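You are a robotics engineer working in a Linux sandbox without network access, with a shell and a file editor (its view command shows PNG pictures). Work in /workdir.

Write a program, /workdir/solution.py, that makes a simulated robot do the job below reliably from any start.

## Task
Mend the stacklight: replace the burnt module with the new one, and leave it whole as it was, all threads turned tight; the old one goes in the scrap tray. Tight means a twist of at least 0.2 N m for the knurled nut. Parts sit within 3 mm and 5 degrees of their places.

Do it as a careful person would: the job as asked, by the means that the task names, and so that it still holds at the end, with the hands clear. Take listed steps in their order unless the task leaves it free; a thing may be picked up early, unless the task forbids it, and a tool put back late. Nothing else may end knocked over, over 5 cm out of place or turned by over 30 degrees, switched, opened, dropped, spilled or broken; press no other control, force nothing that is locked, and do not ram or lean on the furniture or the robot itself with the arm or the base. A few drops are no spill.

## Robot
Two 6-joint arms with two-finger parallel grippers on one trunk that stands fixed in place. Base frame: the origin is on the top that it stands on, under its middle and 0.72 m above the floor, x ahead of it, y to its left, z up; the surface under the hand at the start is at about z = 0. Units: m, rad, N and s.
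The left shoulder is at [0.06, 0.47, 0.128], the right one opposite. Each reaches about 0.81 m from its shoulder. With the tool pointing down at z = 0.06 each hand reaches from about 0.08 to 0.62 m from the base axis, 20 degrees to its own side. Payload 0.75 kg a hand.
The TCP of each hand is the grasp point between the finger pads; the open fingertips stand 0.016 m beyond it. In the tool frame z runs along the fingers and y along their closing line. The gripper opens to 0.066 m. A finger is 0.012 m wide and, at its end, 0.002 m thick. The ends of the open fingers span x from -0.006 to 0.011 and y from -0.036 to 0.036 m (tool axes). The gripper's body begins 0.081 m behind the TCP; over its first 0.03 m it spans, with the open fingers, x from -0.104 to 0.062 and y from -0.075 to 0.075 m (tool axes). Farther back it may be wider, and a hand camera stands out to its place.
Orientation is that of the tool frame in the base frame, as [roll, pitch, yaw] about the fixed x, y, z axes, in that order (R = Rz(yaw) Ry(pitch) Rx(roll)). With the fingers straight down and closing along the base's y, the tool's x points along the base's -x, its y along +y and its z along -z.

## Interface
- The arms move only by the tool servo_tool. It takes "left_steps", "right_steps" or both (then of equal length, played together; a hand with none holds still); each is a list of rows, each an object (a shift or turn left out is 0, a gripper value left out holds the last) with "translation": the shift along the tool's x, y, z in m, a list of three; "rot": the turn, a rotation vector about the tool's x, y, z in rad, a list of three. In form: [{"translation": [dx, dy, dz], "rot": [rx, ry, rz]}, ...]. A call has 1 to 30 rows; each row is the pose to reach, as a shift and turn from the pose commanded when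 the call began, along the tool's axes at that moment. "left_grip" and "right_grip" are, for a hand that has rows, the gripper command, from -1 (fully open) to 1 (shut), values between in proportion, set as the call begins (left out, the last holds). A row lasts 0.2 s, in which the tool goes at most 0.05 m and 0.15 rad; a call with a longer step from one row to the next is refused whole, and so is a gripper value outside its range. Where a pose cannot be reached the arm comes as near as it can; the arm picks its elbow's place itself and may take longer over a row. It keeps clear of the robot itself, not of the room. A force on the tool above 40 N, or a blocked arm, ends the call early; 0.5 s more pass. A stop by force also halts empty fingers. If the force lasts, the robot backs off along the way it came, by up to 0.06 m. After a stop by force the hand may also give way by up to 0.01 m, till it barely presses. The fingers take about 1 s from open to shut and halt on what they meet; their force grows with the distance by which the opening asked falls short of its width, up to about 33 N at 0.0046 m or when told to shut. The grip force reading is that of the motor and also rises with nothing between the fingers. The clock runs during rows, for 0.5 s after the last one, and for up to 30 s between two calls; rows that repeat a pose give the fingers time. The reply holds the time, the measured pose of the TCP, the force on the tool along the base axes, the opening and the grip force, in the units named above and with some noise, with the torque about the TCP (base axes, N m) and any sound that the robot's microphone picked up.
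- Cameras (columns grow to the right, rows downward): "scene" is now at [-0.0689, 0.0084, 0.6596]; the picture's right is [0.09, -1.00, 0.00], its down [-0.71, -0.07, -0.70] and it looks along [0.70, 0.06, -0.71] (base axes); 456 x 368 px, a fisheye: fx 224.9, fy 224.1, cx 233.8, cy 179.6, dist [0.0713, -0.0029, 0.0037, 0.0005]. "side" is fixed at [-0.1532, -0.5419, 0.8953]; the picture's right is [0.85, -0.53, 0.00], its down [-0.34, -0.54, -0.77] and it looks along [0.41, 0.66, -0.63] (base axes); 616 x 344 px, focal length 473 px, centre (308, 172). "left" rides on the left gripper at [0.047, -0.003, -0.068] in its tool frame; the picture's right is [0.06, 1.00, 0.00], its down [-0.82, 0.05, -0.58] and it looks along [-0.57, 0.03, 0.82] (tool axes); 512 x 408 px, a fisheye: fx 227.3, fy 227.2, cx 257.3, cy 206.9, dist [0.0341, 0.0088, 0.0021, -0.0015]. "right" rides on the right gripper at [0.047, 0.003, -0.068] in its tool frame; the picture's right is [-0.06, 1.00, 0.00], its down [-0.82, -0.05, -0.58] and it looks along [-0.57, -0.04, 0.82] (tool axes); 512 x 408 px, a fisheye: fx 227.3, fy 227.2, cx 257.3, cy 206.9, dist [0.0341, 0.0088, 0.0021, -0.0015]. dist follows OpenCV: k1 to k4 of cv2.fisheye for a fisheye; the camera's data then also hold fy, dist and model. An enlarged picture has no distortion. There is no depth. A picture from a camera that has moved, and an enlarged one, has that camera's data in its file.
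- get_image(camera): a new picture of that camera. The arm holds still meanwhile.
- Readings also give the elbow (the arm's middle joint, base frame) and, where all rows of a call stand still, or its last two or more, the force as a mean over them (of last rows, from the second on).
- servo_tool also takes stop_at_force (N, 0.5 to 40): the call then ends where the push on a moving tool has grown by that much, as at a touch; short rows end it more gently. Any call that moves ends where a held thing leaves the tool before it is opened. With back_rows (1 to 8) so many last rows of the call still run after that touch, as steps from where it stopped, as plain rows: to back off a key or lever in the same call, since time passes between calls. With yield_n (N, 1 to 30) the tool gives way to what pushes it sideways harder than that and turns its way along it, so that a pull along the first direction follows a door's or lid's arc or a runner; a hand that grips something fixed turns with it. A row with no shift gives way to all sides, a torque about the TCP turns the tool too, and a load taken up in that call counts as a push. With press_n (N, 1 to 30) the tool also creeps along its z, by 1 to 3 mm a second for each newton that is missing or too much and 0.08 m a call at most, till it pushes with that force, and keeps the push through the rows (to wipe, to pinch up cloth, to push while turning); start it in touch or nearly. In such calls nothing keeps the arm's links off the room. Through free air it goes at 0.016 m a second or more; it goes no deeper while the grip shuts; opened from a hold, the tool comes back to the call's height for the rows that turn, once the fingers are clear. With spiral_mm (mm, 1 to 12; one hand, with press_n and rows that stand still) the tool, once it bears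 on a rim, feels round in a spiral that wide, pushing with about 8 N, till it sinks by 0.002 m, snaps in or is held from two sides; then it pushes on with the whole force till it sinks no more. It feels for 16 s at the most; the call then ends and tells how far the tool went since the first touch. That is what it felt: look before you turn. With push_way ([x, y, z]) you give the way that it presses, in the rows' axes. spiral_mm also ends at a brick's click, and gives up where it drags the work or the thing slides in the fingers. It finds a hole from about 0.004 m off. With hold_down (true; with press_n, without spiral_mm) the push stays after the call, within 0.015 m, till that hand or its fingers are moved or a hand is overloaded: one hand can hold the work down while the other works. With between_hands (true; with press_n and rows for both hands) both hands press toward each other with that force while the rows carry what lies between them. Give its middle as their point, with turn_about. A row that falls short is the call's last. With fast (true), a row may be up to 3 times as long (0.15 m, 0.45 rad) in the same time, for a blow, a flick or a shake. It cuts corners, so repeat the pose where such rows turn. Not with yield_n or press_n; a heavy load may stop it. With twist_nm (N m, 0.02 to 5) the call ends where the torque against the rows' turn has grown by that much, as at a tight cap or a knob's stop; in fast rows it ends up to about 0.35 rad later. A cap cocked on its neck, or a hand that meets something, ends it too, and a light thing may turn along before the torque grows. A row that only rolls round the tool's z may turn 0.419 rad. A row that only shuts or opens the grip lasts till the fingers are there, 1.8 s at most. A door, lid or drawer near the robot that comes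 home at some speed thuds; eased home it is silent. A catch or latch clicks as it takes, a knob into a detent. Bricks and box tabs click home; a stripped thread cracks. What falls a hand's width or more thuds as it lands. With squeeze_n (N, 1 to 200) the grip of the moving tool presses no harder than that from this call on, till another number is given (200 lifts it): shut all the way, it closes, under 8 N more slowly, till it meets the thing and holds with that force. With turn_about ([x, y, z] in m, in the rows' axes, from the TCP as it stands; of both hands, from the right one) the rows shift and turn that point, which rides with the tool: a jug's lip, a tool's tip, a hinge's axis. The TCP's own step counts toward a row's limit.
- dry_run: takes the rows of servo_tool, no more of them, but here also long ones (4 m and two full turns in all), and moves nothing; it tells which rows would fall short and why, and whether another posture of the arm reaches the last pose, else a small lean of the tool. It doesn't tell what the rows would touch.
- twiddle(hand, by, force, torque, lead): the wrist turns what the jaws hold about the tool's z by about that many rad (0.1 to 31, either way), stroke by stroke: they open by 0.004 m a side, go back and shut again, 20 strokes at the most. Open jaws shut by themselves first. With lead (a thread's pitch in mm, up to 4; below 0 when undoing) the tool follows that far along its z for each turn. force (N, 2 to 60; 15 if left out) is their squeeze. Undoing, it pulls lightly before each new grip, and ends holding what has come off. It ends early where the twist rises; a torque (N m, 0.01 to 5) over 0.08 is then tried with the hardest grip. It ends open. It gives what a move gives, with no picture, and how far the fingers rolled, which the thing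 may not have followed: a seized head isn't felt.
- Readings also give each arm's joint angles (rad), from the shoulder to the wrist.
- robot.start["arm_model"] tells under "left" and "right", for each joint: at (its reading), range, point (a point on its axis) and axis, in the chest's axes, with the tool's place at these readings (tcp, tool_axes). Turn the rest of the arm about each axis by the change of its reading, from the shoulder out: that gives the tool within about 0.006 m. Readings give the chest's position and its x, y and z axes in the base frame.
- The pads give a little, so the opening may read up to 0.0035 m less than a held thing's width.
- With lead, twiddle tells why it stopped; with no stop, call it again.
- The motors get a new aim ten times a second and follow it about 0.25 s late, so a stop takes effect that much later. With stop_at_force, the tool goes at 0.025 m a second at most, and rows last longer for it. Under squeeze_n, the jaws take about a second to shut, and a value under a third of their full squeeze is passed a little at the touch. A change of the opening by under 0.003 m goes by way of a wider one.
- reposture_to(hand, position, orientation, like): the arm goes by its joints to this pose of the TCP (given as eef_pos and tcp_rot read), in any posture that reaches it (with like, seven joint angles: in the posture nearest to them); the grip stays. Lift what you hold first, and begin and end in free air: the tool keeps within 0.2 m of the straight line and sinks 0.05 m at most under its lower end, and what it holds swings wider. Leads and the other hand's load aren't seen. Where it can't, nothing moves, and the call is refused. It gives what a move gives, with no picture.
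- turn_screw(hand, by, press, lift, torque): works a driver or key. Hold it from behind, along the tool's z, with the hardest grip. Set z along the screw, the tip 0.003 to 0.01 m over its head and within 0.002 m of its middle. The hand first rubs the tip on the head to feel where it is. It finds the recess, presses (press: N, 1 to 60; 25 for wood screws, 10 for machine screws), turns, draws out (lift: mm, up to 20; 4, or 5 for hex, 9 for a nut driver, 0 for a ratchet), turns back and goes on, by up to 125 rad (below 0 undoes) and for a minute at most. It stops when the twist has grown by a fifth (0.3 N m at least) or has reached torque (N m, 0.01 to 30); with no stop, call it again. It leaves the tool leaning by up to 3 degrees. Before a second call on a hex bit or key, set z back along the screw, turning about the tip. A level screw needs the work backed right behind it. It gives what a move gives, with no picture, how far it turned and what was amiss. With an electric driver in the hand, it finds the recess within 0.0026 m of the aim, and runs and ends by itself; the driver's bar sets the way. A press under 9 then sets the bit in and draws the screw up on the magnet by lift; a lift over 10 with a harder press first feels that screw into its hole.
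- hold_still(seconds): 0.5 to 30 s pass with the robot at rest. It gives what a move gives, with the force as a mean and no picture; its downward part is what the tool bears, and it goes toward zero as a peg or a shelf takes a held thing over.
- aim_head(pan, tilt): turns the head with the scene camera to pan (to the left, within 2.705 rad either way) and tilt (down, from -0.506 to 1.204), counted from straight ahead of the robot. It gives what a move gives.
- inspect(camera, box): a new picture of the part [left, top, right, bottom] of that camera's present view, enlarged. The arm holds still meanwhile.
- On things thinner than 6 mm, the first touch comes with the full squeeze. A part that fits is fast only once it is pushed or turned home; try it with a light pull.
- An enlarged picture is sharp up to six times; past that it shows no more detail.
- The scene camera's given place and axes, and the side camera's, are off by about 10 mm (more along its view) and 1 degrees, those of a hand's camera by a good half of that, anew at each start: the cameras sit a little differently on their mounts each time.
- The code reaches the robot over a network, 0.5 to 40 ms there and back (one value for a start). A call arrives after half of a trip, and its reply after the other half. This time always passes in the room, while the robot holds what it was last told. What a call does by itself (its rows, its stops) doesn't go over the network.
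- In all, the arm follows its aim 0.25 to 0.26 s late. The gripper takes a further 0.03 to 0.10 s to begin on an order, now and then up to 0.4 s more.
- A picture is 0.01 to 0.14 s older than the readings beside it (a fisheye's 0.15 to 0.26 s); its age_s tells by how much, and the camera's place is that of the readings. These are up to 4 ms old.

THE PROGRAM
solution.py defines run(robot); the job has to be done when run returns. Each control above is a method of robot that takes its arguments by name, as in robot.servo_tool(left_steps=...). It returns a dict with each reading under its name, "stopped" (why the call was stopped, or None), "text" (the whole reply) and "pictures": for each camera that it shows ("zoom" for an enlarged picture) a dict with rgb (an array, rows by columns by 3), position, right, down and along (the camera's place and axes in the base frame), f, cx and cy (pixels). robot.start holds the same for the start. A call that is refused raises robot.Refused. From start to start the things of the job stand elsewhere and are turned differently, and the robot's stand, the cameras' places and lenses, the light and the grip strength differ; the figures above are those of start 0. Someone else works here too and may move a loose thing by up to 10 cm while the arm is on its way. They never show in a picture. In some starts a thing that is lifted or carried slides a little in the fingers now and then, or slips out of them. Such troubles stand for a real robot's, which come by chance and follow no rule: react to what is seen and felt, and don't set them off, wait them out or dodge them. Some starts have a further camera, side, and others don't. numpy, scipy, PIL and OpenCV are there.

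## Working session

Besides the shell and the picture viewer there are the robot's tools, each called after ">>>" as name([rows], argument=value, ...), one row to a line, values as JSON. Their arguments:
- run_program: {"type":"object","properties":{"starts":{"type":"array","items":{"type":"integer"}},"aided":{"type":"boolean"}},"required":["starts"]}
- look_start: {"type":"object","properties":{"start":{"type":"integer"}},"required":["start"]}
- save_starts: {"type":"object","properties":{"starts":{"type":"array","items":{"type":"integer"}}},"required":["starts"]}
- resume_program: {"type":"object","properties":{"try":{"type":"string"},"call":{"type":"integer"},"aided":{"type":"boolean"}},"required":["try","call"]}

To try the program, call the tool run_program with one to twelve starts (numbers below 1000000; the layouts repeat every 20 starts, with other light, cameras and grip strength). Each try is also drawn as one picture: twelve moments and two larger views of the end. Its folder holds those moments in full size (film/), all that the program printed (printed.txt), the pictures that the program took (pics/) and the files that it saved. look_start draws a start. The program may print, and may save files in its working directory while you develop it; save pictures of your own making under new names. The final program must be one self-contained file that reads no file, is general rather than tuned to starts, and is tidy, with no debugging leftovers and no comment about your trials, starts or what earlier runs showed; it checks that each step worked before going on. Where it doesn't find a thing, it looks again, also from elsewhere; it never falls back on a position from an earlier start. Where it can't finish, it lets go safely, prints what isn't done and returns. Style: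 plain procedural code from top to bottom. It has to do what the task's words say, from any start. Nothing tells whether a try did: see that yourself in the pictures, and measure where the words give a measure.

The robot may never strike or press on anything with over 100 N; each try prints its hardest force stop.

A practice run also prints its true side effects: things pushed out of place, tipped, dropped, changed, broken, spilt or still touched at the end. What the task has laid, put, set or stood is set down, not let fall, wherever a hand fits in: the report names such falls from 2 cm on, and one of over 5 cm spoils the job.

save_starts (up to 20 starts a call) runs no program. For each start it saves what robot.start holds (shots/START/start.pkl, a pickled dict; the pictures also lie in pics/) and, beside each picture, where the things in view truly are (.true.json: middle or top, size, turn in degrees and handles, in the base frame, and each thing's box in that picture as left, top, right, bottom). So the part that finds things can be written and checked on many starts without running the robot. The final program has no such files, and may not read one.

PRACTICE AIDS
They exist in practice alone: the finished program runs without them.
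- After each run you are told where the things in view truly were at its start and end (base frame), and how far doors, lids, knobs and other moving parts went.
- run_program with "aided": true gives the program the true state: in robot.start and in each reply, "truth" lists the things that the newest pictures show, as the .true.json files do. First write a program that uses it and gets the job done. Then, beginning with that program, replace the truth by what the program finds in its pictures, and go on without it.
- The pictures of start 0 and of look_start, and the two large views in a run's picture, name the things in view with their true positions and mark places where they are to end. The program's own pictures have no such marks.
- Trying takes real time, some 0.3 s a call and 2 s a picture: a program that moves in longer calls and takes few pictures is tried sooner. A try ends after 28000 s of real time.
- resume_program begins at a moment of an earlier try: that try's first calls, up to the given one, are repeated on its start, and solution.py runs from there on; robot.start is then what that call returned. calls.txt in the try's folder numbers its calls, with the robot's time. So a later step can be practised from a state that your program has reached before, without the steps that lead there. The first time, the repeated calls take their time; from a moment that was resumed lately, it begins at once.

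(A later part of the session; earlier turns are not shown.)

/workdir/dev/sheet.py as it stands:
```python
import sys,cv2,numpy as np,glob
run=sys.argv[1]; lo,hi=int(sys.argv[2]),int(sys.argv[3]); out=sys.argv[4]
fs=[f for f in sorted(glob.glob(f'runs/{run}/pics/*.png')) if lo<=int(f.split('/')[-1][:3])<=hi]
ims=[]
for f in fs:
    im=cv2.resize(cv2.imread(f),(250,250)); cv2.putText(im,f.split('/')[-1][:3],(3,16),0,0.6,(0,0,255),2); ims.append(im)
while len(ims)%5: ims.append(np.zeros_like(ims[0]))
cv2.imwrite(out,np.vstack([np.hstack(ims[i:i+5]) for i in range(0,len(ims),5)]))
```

>>> run_program(starts=[110,111,112,113,114,115,116,117,118,119], aided=false)

```text
start 110: the program ran to its end; ended at 656 s after 575 calls; force stops 0; side effects: none; picture: runs/045_start110/film.png
truly, at the start (base frame, m): green module middle [0.316, 0.14, 0.086], turned -90.0 degrees; new module middle [0.266, 0.197, 0.016], turned -20.0 degrees; red module middle [0.316, 0.14, 0.15], turned -90.0 degrees; buzzer module middle [0.316, 0.14, 0.177], turned -90.0 degrees; stacklight cover middle [0.316, 0.14, 0.193], turned -90.0 degrees; knurled nut middle [0.316, 0.14, 0.21], turned -90.0 degrees; burnt module middle [0.316, 0.14, 0.118], turned -90.0 degrees; scrap tray top [0.292, -0.009, 0.004], turned -49.0 degrees; thumb nut middle [0.266, -0.43, 0.011], turned -90.0 degrees; flanged bush middle [0.291, -0.348, 0.018], turned -90.0 degrees; flanged bush middle [0.291, -0.292, 0.018], turned -90.0 degrees; flanged bush middle [0.291, -0.236, 0.018], turned -90.0 degrees; ring gear middle [0.436, -0.27, 0.012], turned -90.0 degrees; scrap tray middle [0.292, -0.009, 0.018], turned -49.0 degrees; flanged bush middle [0.291, -0.18, 0.018], turned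 -90.0 degrees; gear set leaflet middle [0.665, -0.49, 0.133], turned -90.0 degrees
truly, at the end (base frame, m): green module middle [0.316, 0.14, 0.086], turned -90.0 degrees; new module middle [0.316, 0.141, 0.118], turned -28.0 degrees; red module middle [0.316, 0.141, 0.15], turned -76.0 degrees; buzzer module middle [0.316, 0.141, 0.177], turned -93.0 degrees; stacklight cover middle [0.316, 0.141, 0.193], turned -95.0 degrees; knurled nut middle [0.316, 0.14, 0.21], turned 60.0 degrees; burnt module middle [0.299, -0.001, 0.02], turned -93.0 degrees; scrap tray top [0.292, -0.008, 0.004], turned -49.0 degrees; thumb nut middle [0.266, -0.43, 0.011], turned -90.0 degrees; flanged bush middle [0.291, -0.348, 0.018], turned -90.0 degrees; flanged bush middle [0.291, -0.292, 0.018], turned -90.0 degrees; flanged bush middle [0.291, -0.236, 0.018], turned -90.0 degrees; ring gear middle [0.436, -0.27, 0.012], turned -90.0 degrees; flanged bush middle [0.291, -0.18, 0.018], turned -90.0 degrees; gear set leaflet middle [0.665, -0.49, 0.133], turned -90.0 degrees
The stacklight is mended. Its nut is turned to 0.40 N m.

start 111: the program ran to its end; ended at 721 s after 604 calls; force stops 0; side effects: none; picture: runs/045_start111/film.png
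truly, at the start (base frame, m): green module middle [0.266, 0.14, 0.086], turned -90.0 degrees; new module middle [0.404, 0.161, 0.016], turned 88.0 degrees; red module middle [0.266, 0.14, 0.15], turned -90.0 degrees; buzzer module middle [0.266, 0.14, 0.177], turned -90.0 degrees; stacklight cover middle [0.266, 0.14, 0.193], turned -90.0 degrees; knurled nut middle [0.266, 0.14, 0.21], turned -90.0 degrees; burnt module middle [0.266, 0.14, 0.118], turned -90.0 degrees; scrap tray top [0.341, -0.015, 0.004], turned -90.0 degrees; thumb nut middle [0.216, -0.43, 0.011], turned -90.0 degrees; flanged bush middle [0.241, -0.348, 0.018], turned -90.0 degrees; flanged bush middle [0.241, -0.292, 0.018], turned -90.0 degrees; ring gear middle [0.386, -0.27, 0.012], turned -90.0 degrees; gear set leaflet middle [0.615, -0.49, 0.133], turned -90.0 degrees; flanged bush middle [0.241, -0.236, 0.018], turned -90.0 degrees; flanged bush middle [0.241, -0.18, 0.018], turned -90.0 degrees; stacklight leaflet middle [0.586, 0.109, 0.133], turned -91.0 degrees
truly, at the end (base frame, m): green module middle [0.266, 0.14, 0.086], turned -90.0 degrees; new module middle [0.267, 0.14, 0.118], turned 39.0 degrees; red module middle [0.267, 0.14, 0.15], turned -89.0 degrees; buzzer module middle [0.267, 0.14, 0.177], turned -97.0 degrees; stacklight cover middle [0.266, 0.141, 0.193], turned -89.0 degrees; knurled nut middle [0.266, 0.14, 0.21], turned 175.0 degrees; burnt module middle [0.351, -0.022, 0.02], turned 22.0 degrees; scrap tray top [0.341, -0.015, 0.004], turned -90.0 degrees; thumb nut middle [0.216, -0.43, 0.011], turned -90.0 degrees; flanged bush middle [0.241, -0.348, 0.018], turned -90.0 degrees; flanged bush middle [0.241, -0.292, 0.018], turned -90.0 degrees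; ring gear middle [0.386, -0.27, 0.012], turned -90.0 degrees; gear set leaflet middle [0.615, -0.49, 0.133], turned -90.0 degrees; flanged bush middle [0.241, -0.236, 0.018], turned -90.0 degrees; flanged bush middle [0.241, -0.18, 0.018], turned -90.0 degrees
The stacklight is mended. Its nut is turned to 0.41 N m.

start 112: the program ran to its end; ended at 745 s after 646 calls; force stops 0; side effects: none; picture: runs/045_start112/film.png
truly, at the start (base frame, m): green module middle [0.266, 0.14, 0.086], turned -90.0 degrees; new module middle [0.17, 0.109, 0.016], turned -1.0 degrees; red module middle [0.266, 0.14, 0.15], turned -90.0 degrees; buzzer module middle [0.266, 0.14, 0.177], turned -90.0 degrees; stacklight cover middle [0.266, 0.14, 0.193], turned -90.0 degrees; knurled nut middle [0.266, 0.14, 0.21], turned -90.0 degrees; burnt module middle [0.266, 0.14, 0.118], turned -90.0 degrees; scrap tray top [0.341, -0.015, 0.004], turned -90.0 degrees; thumb nut middle [0.216, -0.43, 0.011], turned -90.0 degrees; flanged bush middle [0.241, -0.348, 0.018], turned -90.0 degrees; flanged bush middle [0.241, -0.292, 0.018], turned -90.0 degrees; ring gear middle [0.386, -0.27, 0.012], turned -90.0 degrees; gear set leaflet middle [0.615, -0.49, 0.133], turned -90.0 degrees; flanged bush middle [0.241, -0.236, 0.018], turned -90.0 degrees; scrap tray middle [0.341, -0.015, 0.018], turned -90.0 degrees; flanged bush middle [0.241, -0.18, 0.018], turned -90.0 degrees
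truly, at the end (base frame, m): green module middle [0.266, 0.14, 0.086], turned -90.0 degrees; new module middle [0.265, 0.14, 0.118], turned -1.0 degrees; red module middle [0.265, 0.14, 0.15], turned -76.0 degrees; buzzer module middle [0.265, 0.14, 0.177], turned -86.0 degrees; stacklight cover middle [0.265, 0.14, 0.193], turned -90.0 degrees; knurled nut middle [0.266, 0.14, 0.21], turned 111.0 degrees; burnt module middle [0.338, -0.014, 0.02], turned 15.0 degrees; scrap tray top [0.341, -0.015, 0.004], turned -90.0 degrees; thumb nut middle [0.216, -0.43, 0.011], turned -90.0 degrees; flanged bush middle [0.241, -0.348, 0.018], turned -90.0 degrees; flanged bush middle [0.241, -0.292, 0.018], turned -90.0 degrees; ring gear middle [0.386, -0.27, 0.012], turned -90.0 degrees; gear set leaflet middle [0.615, -0.49, 0.133], turned -90.0 degrees; flanged bush middle [0.241, -0.236, 0.018], turned -90.0 degrees; flanged bush middle [0.241, -0.18, 0.018], turned -90.0 degrees
Setback: the new module is no longer under the hand.
Setback: the new module left the fingers.
The stacklight is mended. Its nut is turned to 0.36 N m.

start 113: the program ran to its end; ended at 755 s after 644 calls; force stops 0; side effects: none; picture: runs/045_start113/film.png
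truly, at the start (base frame, m): green module middle [0.316, 0.14, 0.086], turned -90.0 degrees; new module middle [0.265, 0.065, 0.016], turned -127.0 degrees; red module middle [0.316, 0.14, 0.15], turned -90.0 degrees; buzzer module middle [0.316, 0.14, 0.177], turned -90.0 degrees; stacklight cover middle [0.316, 0.14, 0.193], turned -90.0 degrees; knurled nut middle [0.316, 0.14, 0.21], turned -90.0 degrees; burnt module middle [0.316, 0.14, 0.118], turned -90.0 degrees; scrap tray top [0.391, -0.015, 0.004], turned -90.0 degrees; thumb nut middle [0.266, -0.43, 0.011], turned -90.0 degrees; flanged bush middle [0.291, -0.348, 0.018], turned -90.0 degrees; flanged bush middle [0.291, -0.292, 0.018], turned -90.0 degrees; flanged bush middle [0.291, -0.236, 0.018], turned -90.0 degrees; ring gear middle [0.436, -0.27, 0.012], turned -90.0 degrees; stacklight leaflet middle [0.578, 0.109, 0.133], turned -87.0 degrees; flanged bush middle [0.291, -0.18, 0.018], turned -90.0 degrees; gear set leaflet middle [0.665, -0.49, 0.133], turned -90.0 degrees
truly, at the end (base frame, m): green module middle [0.316, 0.14, 0.086], turned -90.0 degrees; new module middle [0.315, 0.14, 0.118], turned -62.0 degrees; red module middle [0.315, 0.14, 0.15], turned -149.0 degrees; buzzer module middle [0.315, 0.14, 0.177], turned -92.0 degrees; stacklight cover middle [0.315, 0.14, 0.193], turned -89.0 degrees; knurled nut middle [0.316, 0.14, 0.21], turned 62.0 degrees; burnt module middle [0.387, -0.023, 0.02], turned 8.0 degrees; scrap tray top [0.391, -0.015, 0.004], turned -90.0 degrees; thumb nut middle [0.266, -0.43, 0.011], turned -90.0 degrees; flanged bush middle [0.291, -0.348, 0.018], turned -90.0 degrees; flanged bush middle [0.291, -0.292, 0.018], turned -90.0 degrees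; flanged bush middle [0.291, -0.236, 0.018], turned -90.0 degrees; ring gear middle [0.436, -0.27, 0.012], turned -90.0 degrees; flanged bush middle [0.291, -0.18, 0.018], turned -90.0 degrees; gear set leaflet middle [0.665, -0.49, 0.133], turned -90.0 degrees
Setback: the red module left the fingers.
The stacklight is mended. Its nut is turned to 0.42 N m.

start 114: the program ran to its end; ended at 742 s after 629 calls; force stops 0; side effects: none; picture: runs/045_start114/film.png
truly, at the start (base frame, m): green module middle [0.266, 0.14, 0.086], turned -90.0 degrees; new module middle [0.206, 0.08, 0.016], turned 126.0 degrees; red module middle [0.266, 0.14, 0.15], turned -90.0 degrees; buzzer module middle [0.266, 0.14, 0.177], turned -90.0 degrees; stacklight cover middle [0.266, 0.14, 0.193], turned -90.0 degrees; knurled nut middle [0.266, 0.14, 0.21], turned -90.0 degrees; burnt module middle [0.266, 0.14, 0.118], turned -90.0 degrees; scrap tray top [0.341, -0.015, 0.004], turned -90.0 degrees; thumb nut middle [0.216, -0.43, 0.011], turned -90.0 degrees; flanged bush middle [0.241, -0.348, 0.018], turned -90.0 degrees; flanged bush middle [0.241, -0.292, 0.018], turned -90.0 degrees; ring gear middle [0.386, -0.27, 0.012], turned -90.0 degrees; gear set leaflet middle [0.615, -0.49, 0.133], turned -90.0 degrees; flanged bush middle [0.241, -0.236, 0.018], turned -90.0 degrees; stacklight leaflet middle [0.544, 0.246, 0.133], turned -98.0 degrees; flanged bush middle [0.241, -0.18, 0.018], turned -90.0 degrees
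truly, at the end (base frame, m): green module middle [0.267, 0.14, 0.086], turned -90.0 degrees; new module middle [0.266, 0.141, 0.118], turned 137.0 degrees; red module middle [0.266, 0.141, 0.15], turned -76.0 degrees; buzzer module middle [0.266, 0.141, 0.177], turned -97.0 degrees; stacklight cover middle [0.266, 0.141, 0.193], turned -94.0 degrees; knurled nut middle [0.266, 0.14, 0.21], turned 172.0 degrees; burnt module middle [0.343, -0.008, 0.02], turned -10.0 degrees; scrap tray top [0.341, -0.015, 0.004], turned -90.0 degrees; thumb nut middle [0.216, -0.43, 0.011], turned -90.0 degrees; flanged bush middle [0.241, -0.348, 0.018], turned -90.0 degrees; flanged bush middle [0.241, -0.292, 0.018], turned -90.0 degrees; ring gear middle [0.386, -0.27, 0.012], turned -90.0 degrees; gear set leaflet middle [0.615, -0.49, 0.133], turned -90.0 degrees; flanged bush middle [0.241, -0.236, 0.018], turned -90.0 degrees; stacklight leaflet middle [0.544, 0.246, 0.133], turned -98.0 degrees; flanged bush middle [0.241, -0.18, 0.018], turned -90.0 degrees
The stacklight is mended. Its nut is turned to 0.44 N m.

start 115: the program ran to its end; ended at 684 s after 576 calls; force stops 0; side effects: none; picture: runs/045_start115/film.png
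truly, at the start (base frame, m): green module middle [0.266, 0.19, 0.086], turned -90.0 degrees; new module middle [0.198, 0.198, 0.016], turned -143.0 degrees; red module middle [0.266, 0.19, 0.15], turned -90.0 degrees; buzzer module middle [0.266, 0.19, 0.177], turned -90.0 degrees; stacklight cover middle [0.266, 0.19, 0.193], turned -90.0 degrees; knurled nut middle [0.266, 0.19, 0.21], turned -90.0 degrees; burnt module middle [0.266, 0.19, 0.118], turned -90.0 degrees; scrap tray top [0.325, 0.077, 0.004], turned 4.0 degrees; thumb nut middle [0.216, -0.38, 0.011], turned -90.0 degrees; flanged bush middle [0.241, -0.298, 0.018], turned -90.0 degrees; flanged bush middle [0.241, -0.242, 0.018], turned -90.0 degrees; gear set leaflet middle [0.615, -0.44, 0.133], turned -90.0 degrees; ring gear middle [0.386, -0.22, 0.012], turned -90.0 degrees; flanged bush middle [0.241, -0.186, 0.018], turned -90.0 degrees; stacklight leaflet middle [0.52, 0.129, 0.133], turned -90.0 degrees; scrap tray middle [0.325, 0.077, 0.018], turned 4.0 degrees
truly, at the end (base frame, m): green module middle [0.265, 0.19, 0.086], turned -90.0 degrees; new module middle [0.265, 0.19, 0.118], turned -18.0 degrees; red module middle [0.265, 0.19, 0.15], turned -107.0 degrees; buzzer module middle [0.265, 0.19, 0.177], turned -90.0 degrees; stacklight cover middle [0.265, 0.19, 0.193], turned -89.0 degrees; knurled nut middle [0.266, 0.19, 0.21], turned 126.0 degrees; burnt module middle [0.327, 0.085, 0.02], turned -84.0 degrees; scrap tray top [0.325, 0.077, 0.004], turned 4.0 degrees; thumb nut middle [0.216, -0.38, 0.011], turned -90.0 degrees; flanged bush middle [0.241, -0.298, 0.018], turned -90.0 degrees; flanged bush middle [0.241, -0.242, 0.018], turned -90.0 degrees; gear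 set leaflet middle [0.615, -0.44, 0.133], turned -90.0 degrees; ring gear middle [0.386, -0.22, 0.012], turned -90.0 degrees; flanged bush middle [0.241, -0.186, 0.018], turned -90.0 degrees
The stacklight is mended. Its nut is turned to 0.36 N m.

start 116: the program ran to its end; ended at 720 s after 597 calls; force stops 0; side effects: none; picture: runs/045_start116/film.png
truly, at the start (base frame, m): green module middle [0.316, 0.14, 0.086], turned -90.0 degrees; new module middle [0.225, -0.056, 0.016], turned 43.0 degrees; red module middle [0.316, 0.14, 0.15], turned -90.0 degrees; buzzer module middle [0.316, 0.14, 0.177], turned -90.0 degrees; stacklight cover middle [0.316, 0.14, 0.193], turned -90.0 degrees; knurled nut middle [0.316, 0.14, 0.21], turned -90.0 degrees; burnt module middle [0.316, 0.14, 0.118], turned -90.0 degrees; scrap tray top [0.391, -0.015, 0.004], turned -90.0 degrees; thumb nut middle [0.266, -0.43, 0.011], turned -90.0 degrees; flanged bush middle [0.291, -0.348, 0.018], turned -90.0 degrees; flanged bush middle [0.291, -0.292, 0.018], turned -90.0 degrees; flanged bush middle [0.291, -0.236, 0.018], turned -90.0 degrees; ring gear middle [0.436, -0.27, 0.012], turned -90.0 degrees; stacklight leaflet middle [0.584, 0.131, 0.133], turned -93.0 degrees; flanged bush middle [0.291, -0.18, 0.018], turned -90.0 degrees; gear set leaflet middle [0.665, -0.49, 0.133], turned -90.0 degrees
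truly, at the end (base frame, m): green module middle [0.316, 0.14, 0.086], turned -90.0 degrees; new module middle [0.316, 0.14, 0.118], turned 55.0 degrees; red module middle [0.315, 0.141, 0.15], turned -136.0 degrees; buzzer module middle [0.315, 0.14, 0.177], turned -73.0 degrees; stacklight cover middle [0.316, 0.141, 0.193], turned -90.0 degrees; knurled nut middle [0.316, 0.14, 0.21], turned 124.0 degrees; burnt module middle [0.405, -0.007, 0.02], turned 5.0 degrees; scrap tray top [0.391, -0.015, 0.004], turned -90.0 degrees; thumb nut middle [0.266, -0.43, 0.011], turned -90.0 degrees; flanged bush middle [0.291, -0.348, 0.018], turned -90.0 degrees; flanged bush middle [0.291, -0.292, 0.018], turned -90.0 degrees; flanged bush middle [0.291, -0.236, 0.018], turned -90.0 degrees; ring gear middle [0.436, -0.27, 0.012], turned -90.0 degrees; flanged bush middle [0.291, -0.18, 0.018], turned -90.0 degrees; gear set leaflet middle [0.665, -0.49, 0.133], turned -90.0 degrees
Setback: the buzzer left the fingers.
The stacklight is mended. Its nut is turned to 0.39 N m.

start 117: the program ran to its end; ended at 700 s after 586 calls; force stops 0; side effects: none; picture: runs/045_start117/film.png
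truly, at the start (base frame, m): green module middle [0.266, 0.14, 0.086], turned -90.0 degrees; new module middle [0.164, 0.092, 0.016], turned -70.0 degrees; red module middle [0.266, 0.14, 0.15], turned -90.0 degrees; buzzer module middle [0.266, 0.14, 0.177], turned -90.0 degrees; stacklight cover middle [0.266, 0.14, 0.193], turned -90.0 degrees; knurled nut middle [0.266, 0.14, 0.21], turned -90.0 degrees; burnt module middle [0.266, 0.14, 0.118], turned -90.0 degrees; scrap tray top [0.341, -0.015, 0.004], turned -90.0 degrees; thumb nut middle [0.216, -0.43, 0.011], turned -90.0 degrees; flanged bush middle [0.241, -0.348, 0.018], turned -90.0 degrees; flanged bush middle [0.241, -0.292, 0.018], turned -90.0 degrees; ring gear middle [0.386, -0.27, 0.012], turned -90.0 degrees; flanged bush middle [0.241, -0.236, 0.018], turned -90.0 degrees; gear set leaflet middle [0.615, -0.49, 0.133], turned -90.0 degrees; stacklight leaflet middle [0.554, 0.146, 0.133], turned -103.0 degrees; flanged bush middle [0.241, -0.18, 0.018], turned -90.0 degrees
truly, at the end (base frame, m): green module middle [0.266, 0.14, 0.086], turned -90.0 degrees; new module middle [0.267, 0.141, 0.118], turned 20.0 degrees; red module middle [0.267, 0.14, 0.15], turned -90.0 degrees; buzzer module middle [0.267, 0.141, 0.177], turned -106.0 degrees; stacklight cover middle [0.267, 0.14, 0.193], turned -92.0 degrees; knurled nut middle [0.266, 0.14, 0.21], turned 126.0 degrees; burnt module middle [0.346, -0.026, 0.02], turned 10.0 degrees; scrap tray top [0.341, -0.015, 0.004], turned -90.0 degrees; thumb nut middle [0.216, -0.43, 0.011], turned -90.0 degrees; flanged bush middle [0.241, -0.348, 0.018], turned -90.0 degrees; flanged bush middle [0.241, -0.292, 0.018], turned -90.0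 degrees; ring gear middle [0.386, -0.27, 0.012], turned -90.0 degrees; flanged bush middle [0.241, -0.236, 0.018], turned -90.0 degrees; gear set leaflet middle [0.615, -0.49, 0.133], turned -90.0 degrees; flanged bush middle [0.241, -0.18, 0.018], turned -90.0 degrees
The stacklight is mended. Its nut is turned to 0.36 N m.

start 118: the program ran to its end; ended at 686 s after 583 calls; force stops 0; side effects: none; picture: runs/045_start118/film.png
truly, at the start (base frame, m): green module middle [0.266, 0.14, 0.086], turned -90.0 degrees; new module middle [0.131, 0.017, 0.016], turned -179.0 degrees; red module middle [0.266, 0.14, 0.15], turned -90.0 degrees; buzzer module middle [0.266, 0.14, 0.177], turned -90.0 degrees; stacklight cover middle [0.266, 0.14, 0.193], turned -90.0 degrees; knurled nut middle [0.266, 0.14, 0.21], turned -90.0 degrees; burnt module middle [0.266, 0.14, 0.118], turned -90.0 degrees; scrap tray top [0.341, -0.015, 0.004], turned -90.0 degrees; thumb nut middle [0.216, -0.43, 0.011], turned -90.0 degrees; flanged bush middle [0.241, -0.348, 0.018], turned -90.0 degrees; flanged bush middle [0.241, -0.292, 0.018], turned -90.0 degrees; ring gear middle [0.386, -0.27, 0.012], turned -90.0 degrees; gear set leaflet middle [0.615, -0.49, 0.133], turned -90.0 degrees; flanged bush middle [0.241, -0.236, 0.018], turned -90.0 degrees; stacklight leaflet middle [0.562, 0.245, 0.133], turned -89.0 degrees; flanged bush middle [0.241, -0.18, 0.018], turned -90.0 degrees
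truly, at the end (base frame, m): green module middle [0.266, 0.14, 0.086], turned -90.0 degrees; new module middle [0.265, 0.14, 0.118], turned 128.0 degrees; red module middle [0.265, 0.141, 0.15], turned -74.0 degrees; buzzer module middle [0.266, 0.14, 0.177], turned -90.0 degrees; stacklight cover middle [0.265, 0.14, 0.193], turned -92.0 degrees; knurled nut middle [0.266, 0.14, 0.21], turned 110.0 degrees; burnt module middle [0.341, -0.014, 0.02], turned 35.0 degrees; scrap tray top [0.341, -0.015, 0.004], turned -90.0 degrees; thumb nut middle [0.216, -0.43, 0.011], turned -90.0 degrees; flanged bush middle [0.241, -0.348, 0.018], turned -90.0 degrees; flanged bush middle [0.241, -0.292, 0.018], turned -90.0 degrees; ring gear middle [0.386, -0.27, 0.012], turned -90.0 degrees; gear set leaflet middle [0.615, -0.49, 0.133], turned -90.0 degrees; flanged bush middle [0.241, -0.236, 0.018], turned -90.0 degrees; stacklight leaflet middle [0.562, 0.245, 0.133], turned -89.0 degrees; flanged bush middle [0.241, -0.18, 0.018], turned -90.0 degrees
The stacklight is mended. Its nut is turned to 0.36 N m.

start 119: the program ran to its end; ended at 733 s after 605 calls; force stops 0; side effects: none; picture: runs/045_start119/film.png
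truly, at the start (base frame, m): green module middle [0.266, 0.19, 0.086], turned -90.0 degrees; new module middle [0.181, -0.028, 0.016], turned -177.0 degrees; red module middle [0.266, 0.19, 0.15], turned -90.0 degrees; buzzer module middle [0.266, 0.19, 0.177], turned -90.0 degrees; stacklight cover middle [0.266, 0.19, 0.193], turned -90.0 degrees; knurled nut middle [0.266, 0.19, 0.21], turned -90.0 degrees; burnt module middle [0.266, 0.19, 0.118], turned -90.0 degrees; scrap tray top [0.341, 0.035, 0.004], turned -90.0 degrees; thumb nut middle [0.216, -0.38, 0.011], turned -90.0 degrees; flanged bush middle [0.241, -0.298, 0.018], turned -90.0 degrees; flanged bush middle [0.241, -0.242, 0.018], turned -90.0 degrees; gear set leaflet middle [0.615, -0.44, 0.133], turned -90.0 degrees; ring gear middle [0.386, -0.22, 0.012], turned -90.0 degrees; stacklight leaflet middle [0.558, 0.304, 0.133], turned -78.0 degrees; flanged bush middle [0.241, -0.186, 0.018], turned -90.0 degrees
truly, at the end (base frame, m): green module middle [0.266, 0.189, 0.086], turned -90.0 degrees; new module middle [0.265, 0.19, 0.118], turned -161.0 degrees; red module middle [0.265, 0.189, 0.15], turned -104.0 degrees; buzzer module middle [0.265, 0.19, 0.177], turned -64.0 degrees; stacklight cover middle [0.265, 0.19, 0.193], turned -90.0 degrees; knurled nut middle [0.266, 0.19, 0.21], turned 130.0 degrees; burnt module middle [0.343, 0.035, 0.02], turned -80.0 degrees; scrap tray top [0.341, 0.035, 0.004], turned -90.0 degrees; thumb nut middle [0.216, -0.38, 0.011], turned -90.0 degrees; flanged bush middle [0.241, -0.298, 0.018], turned -90.0 degrees; flanged bush middle [0.241, -0.242, 0.018], turned -90.0 degrees; stacklight leaflet middle [0.558, 0.304, 0.133], turned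 -78.0 degrees; gear set leaflet middle [0.615, -0.44, 0.133], turned -90.0 degrees; ring gear middle [0.386, -0.22, 0.012], turned -90.0 degrees; flanged bush middle [0.241, -0.186, 0.018], turned -90.0 degrees
Setback: the burnt module left the fingers.
The stacklight is mended. Its nut is turned to 0.39 N m.
```

```bash
cd /workdir && python3 - <<'EOF'
import cv2,glob,numpy as np
ims=[]
for s in range(110,120):
    a=cv2.imread(sorted(glob.glob(f'runs/045_start{s}/film/*.png'))[-1])
    z=cv2.imread(sorted(glob.glob(f'runs/045_start{s}/pics/*_zoom.png'))[-1])
    a=cv2.resize(a,(372,300)); z=cv2.resize(z,(300,300))
    cv2.putText(a,str(s),(3,20),0,0.7,(0,0,255),2)
    ims.append(np.hstack([a,z]))
cv2.imwrite('/tmp/ends.png',np.vstack([np.hstack(ims[i:i+2]) for i in range(0,10,2)]))
EOF
python3 dev/sheet.py 045_start112 325 420 /tmp/s112.png; python3 dev/sheet.py 045_start119 235 345 /tmp/s119.png
```

```text
(no output)
```

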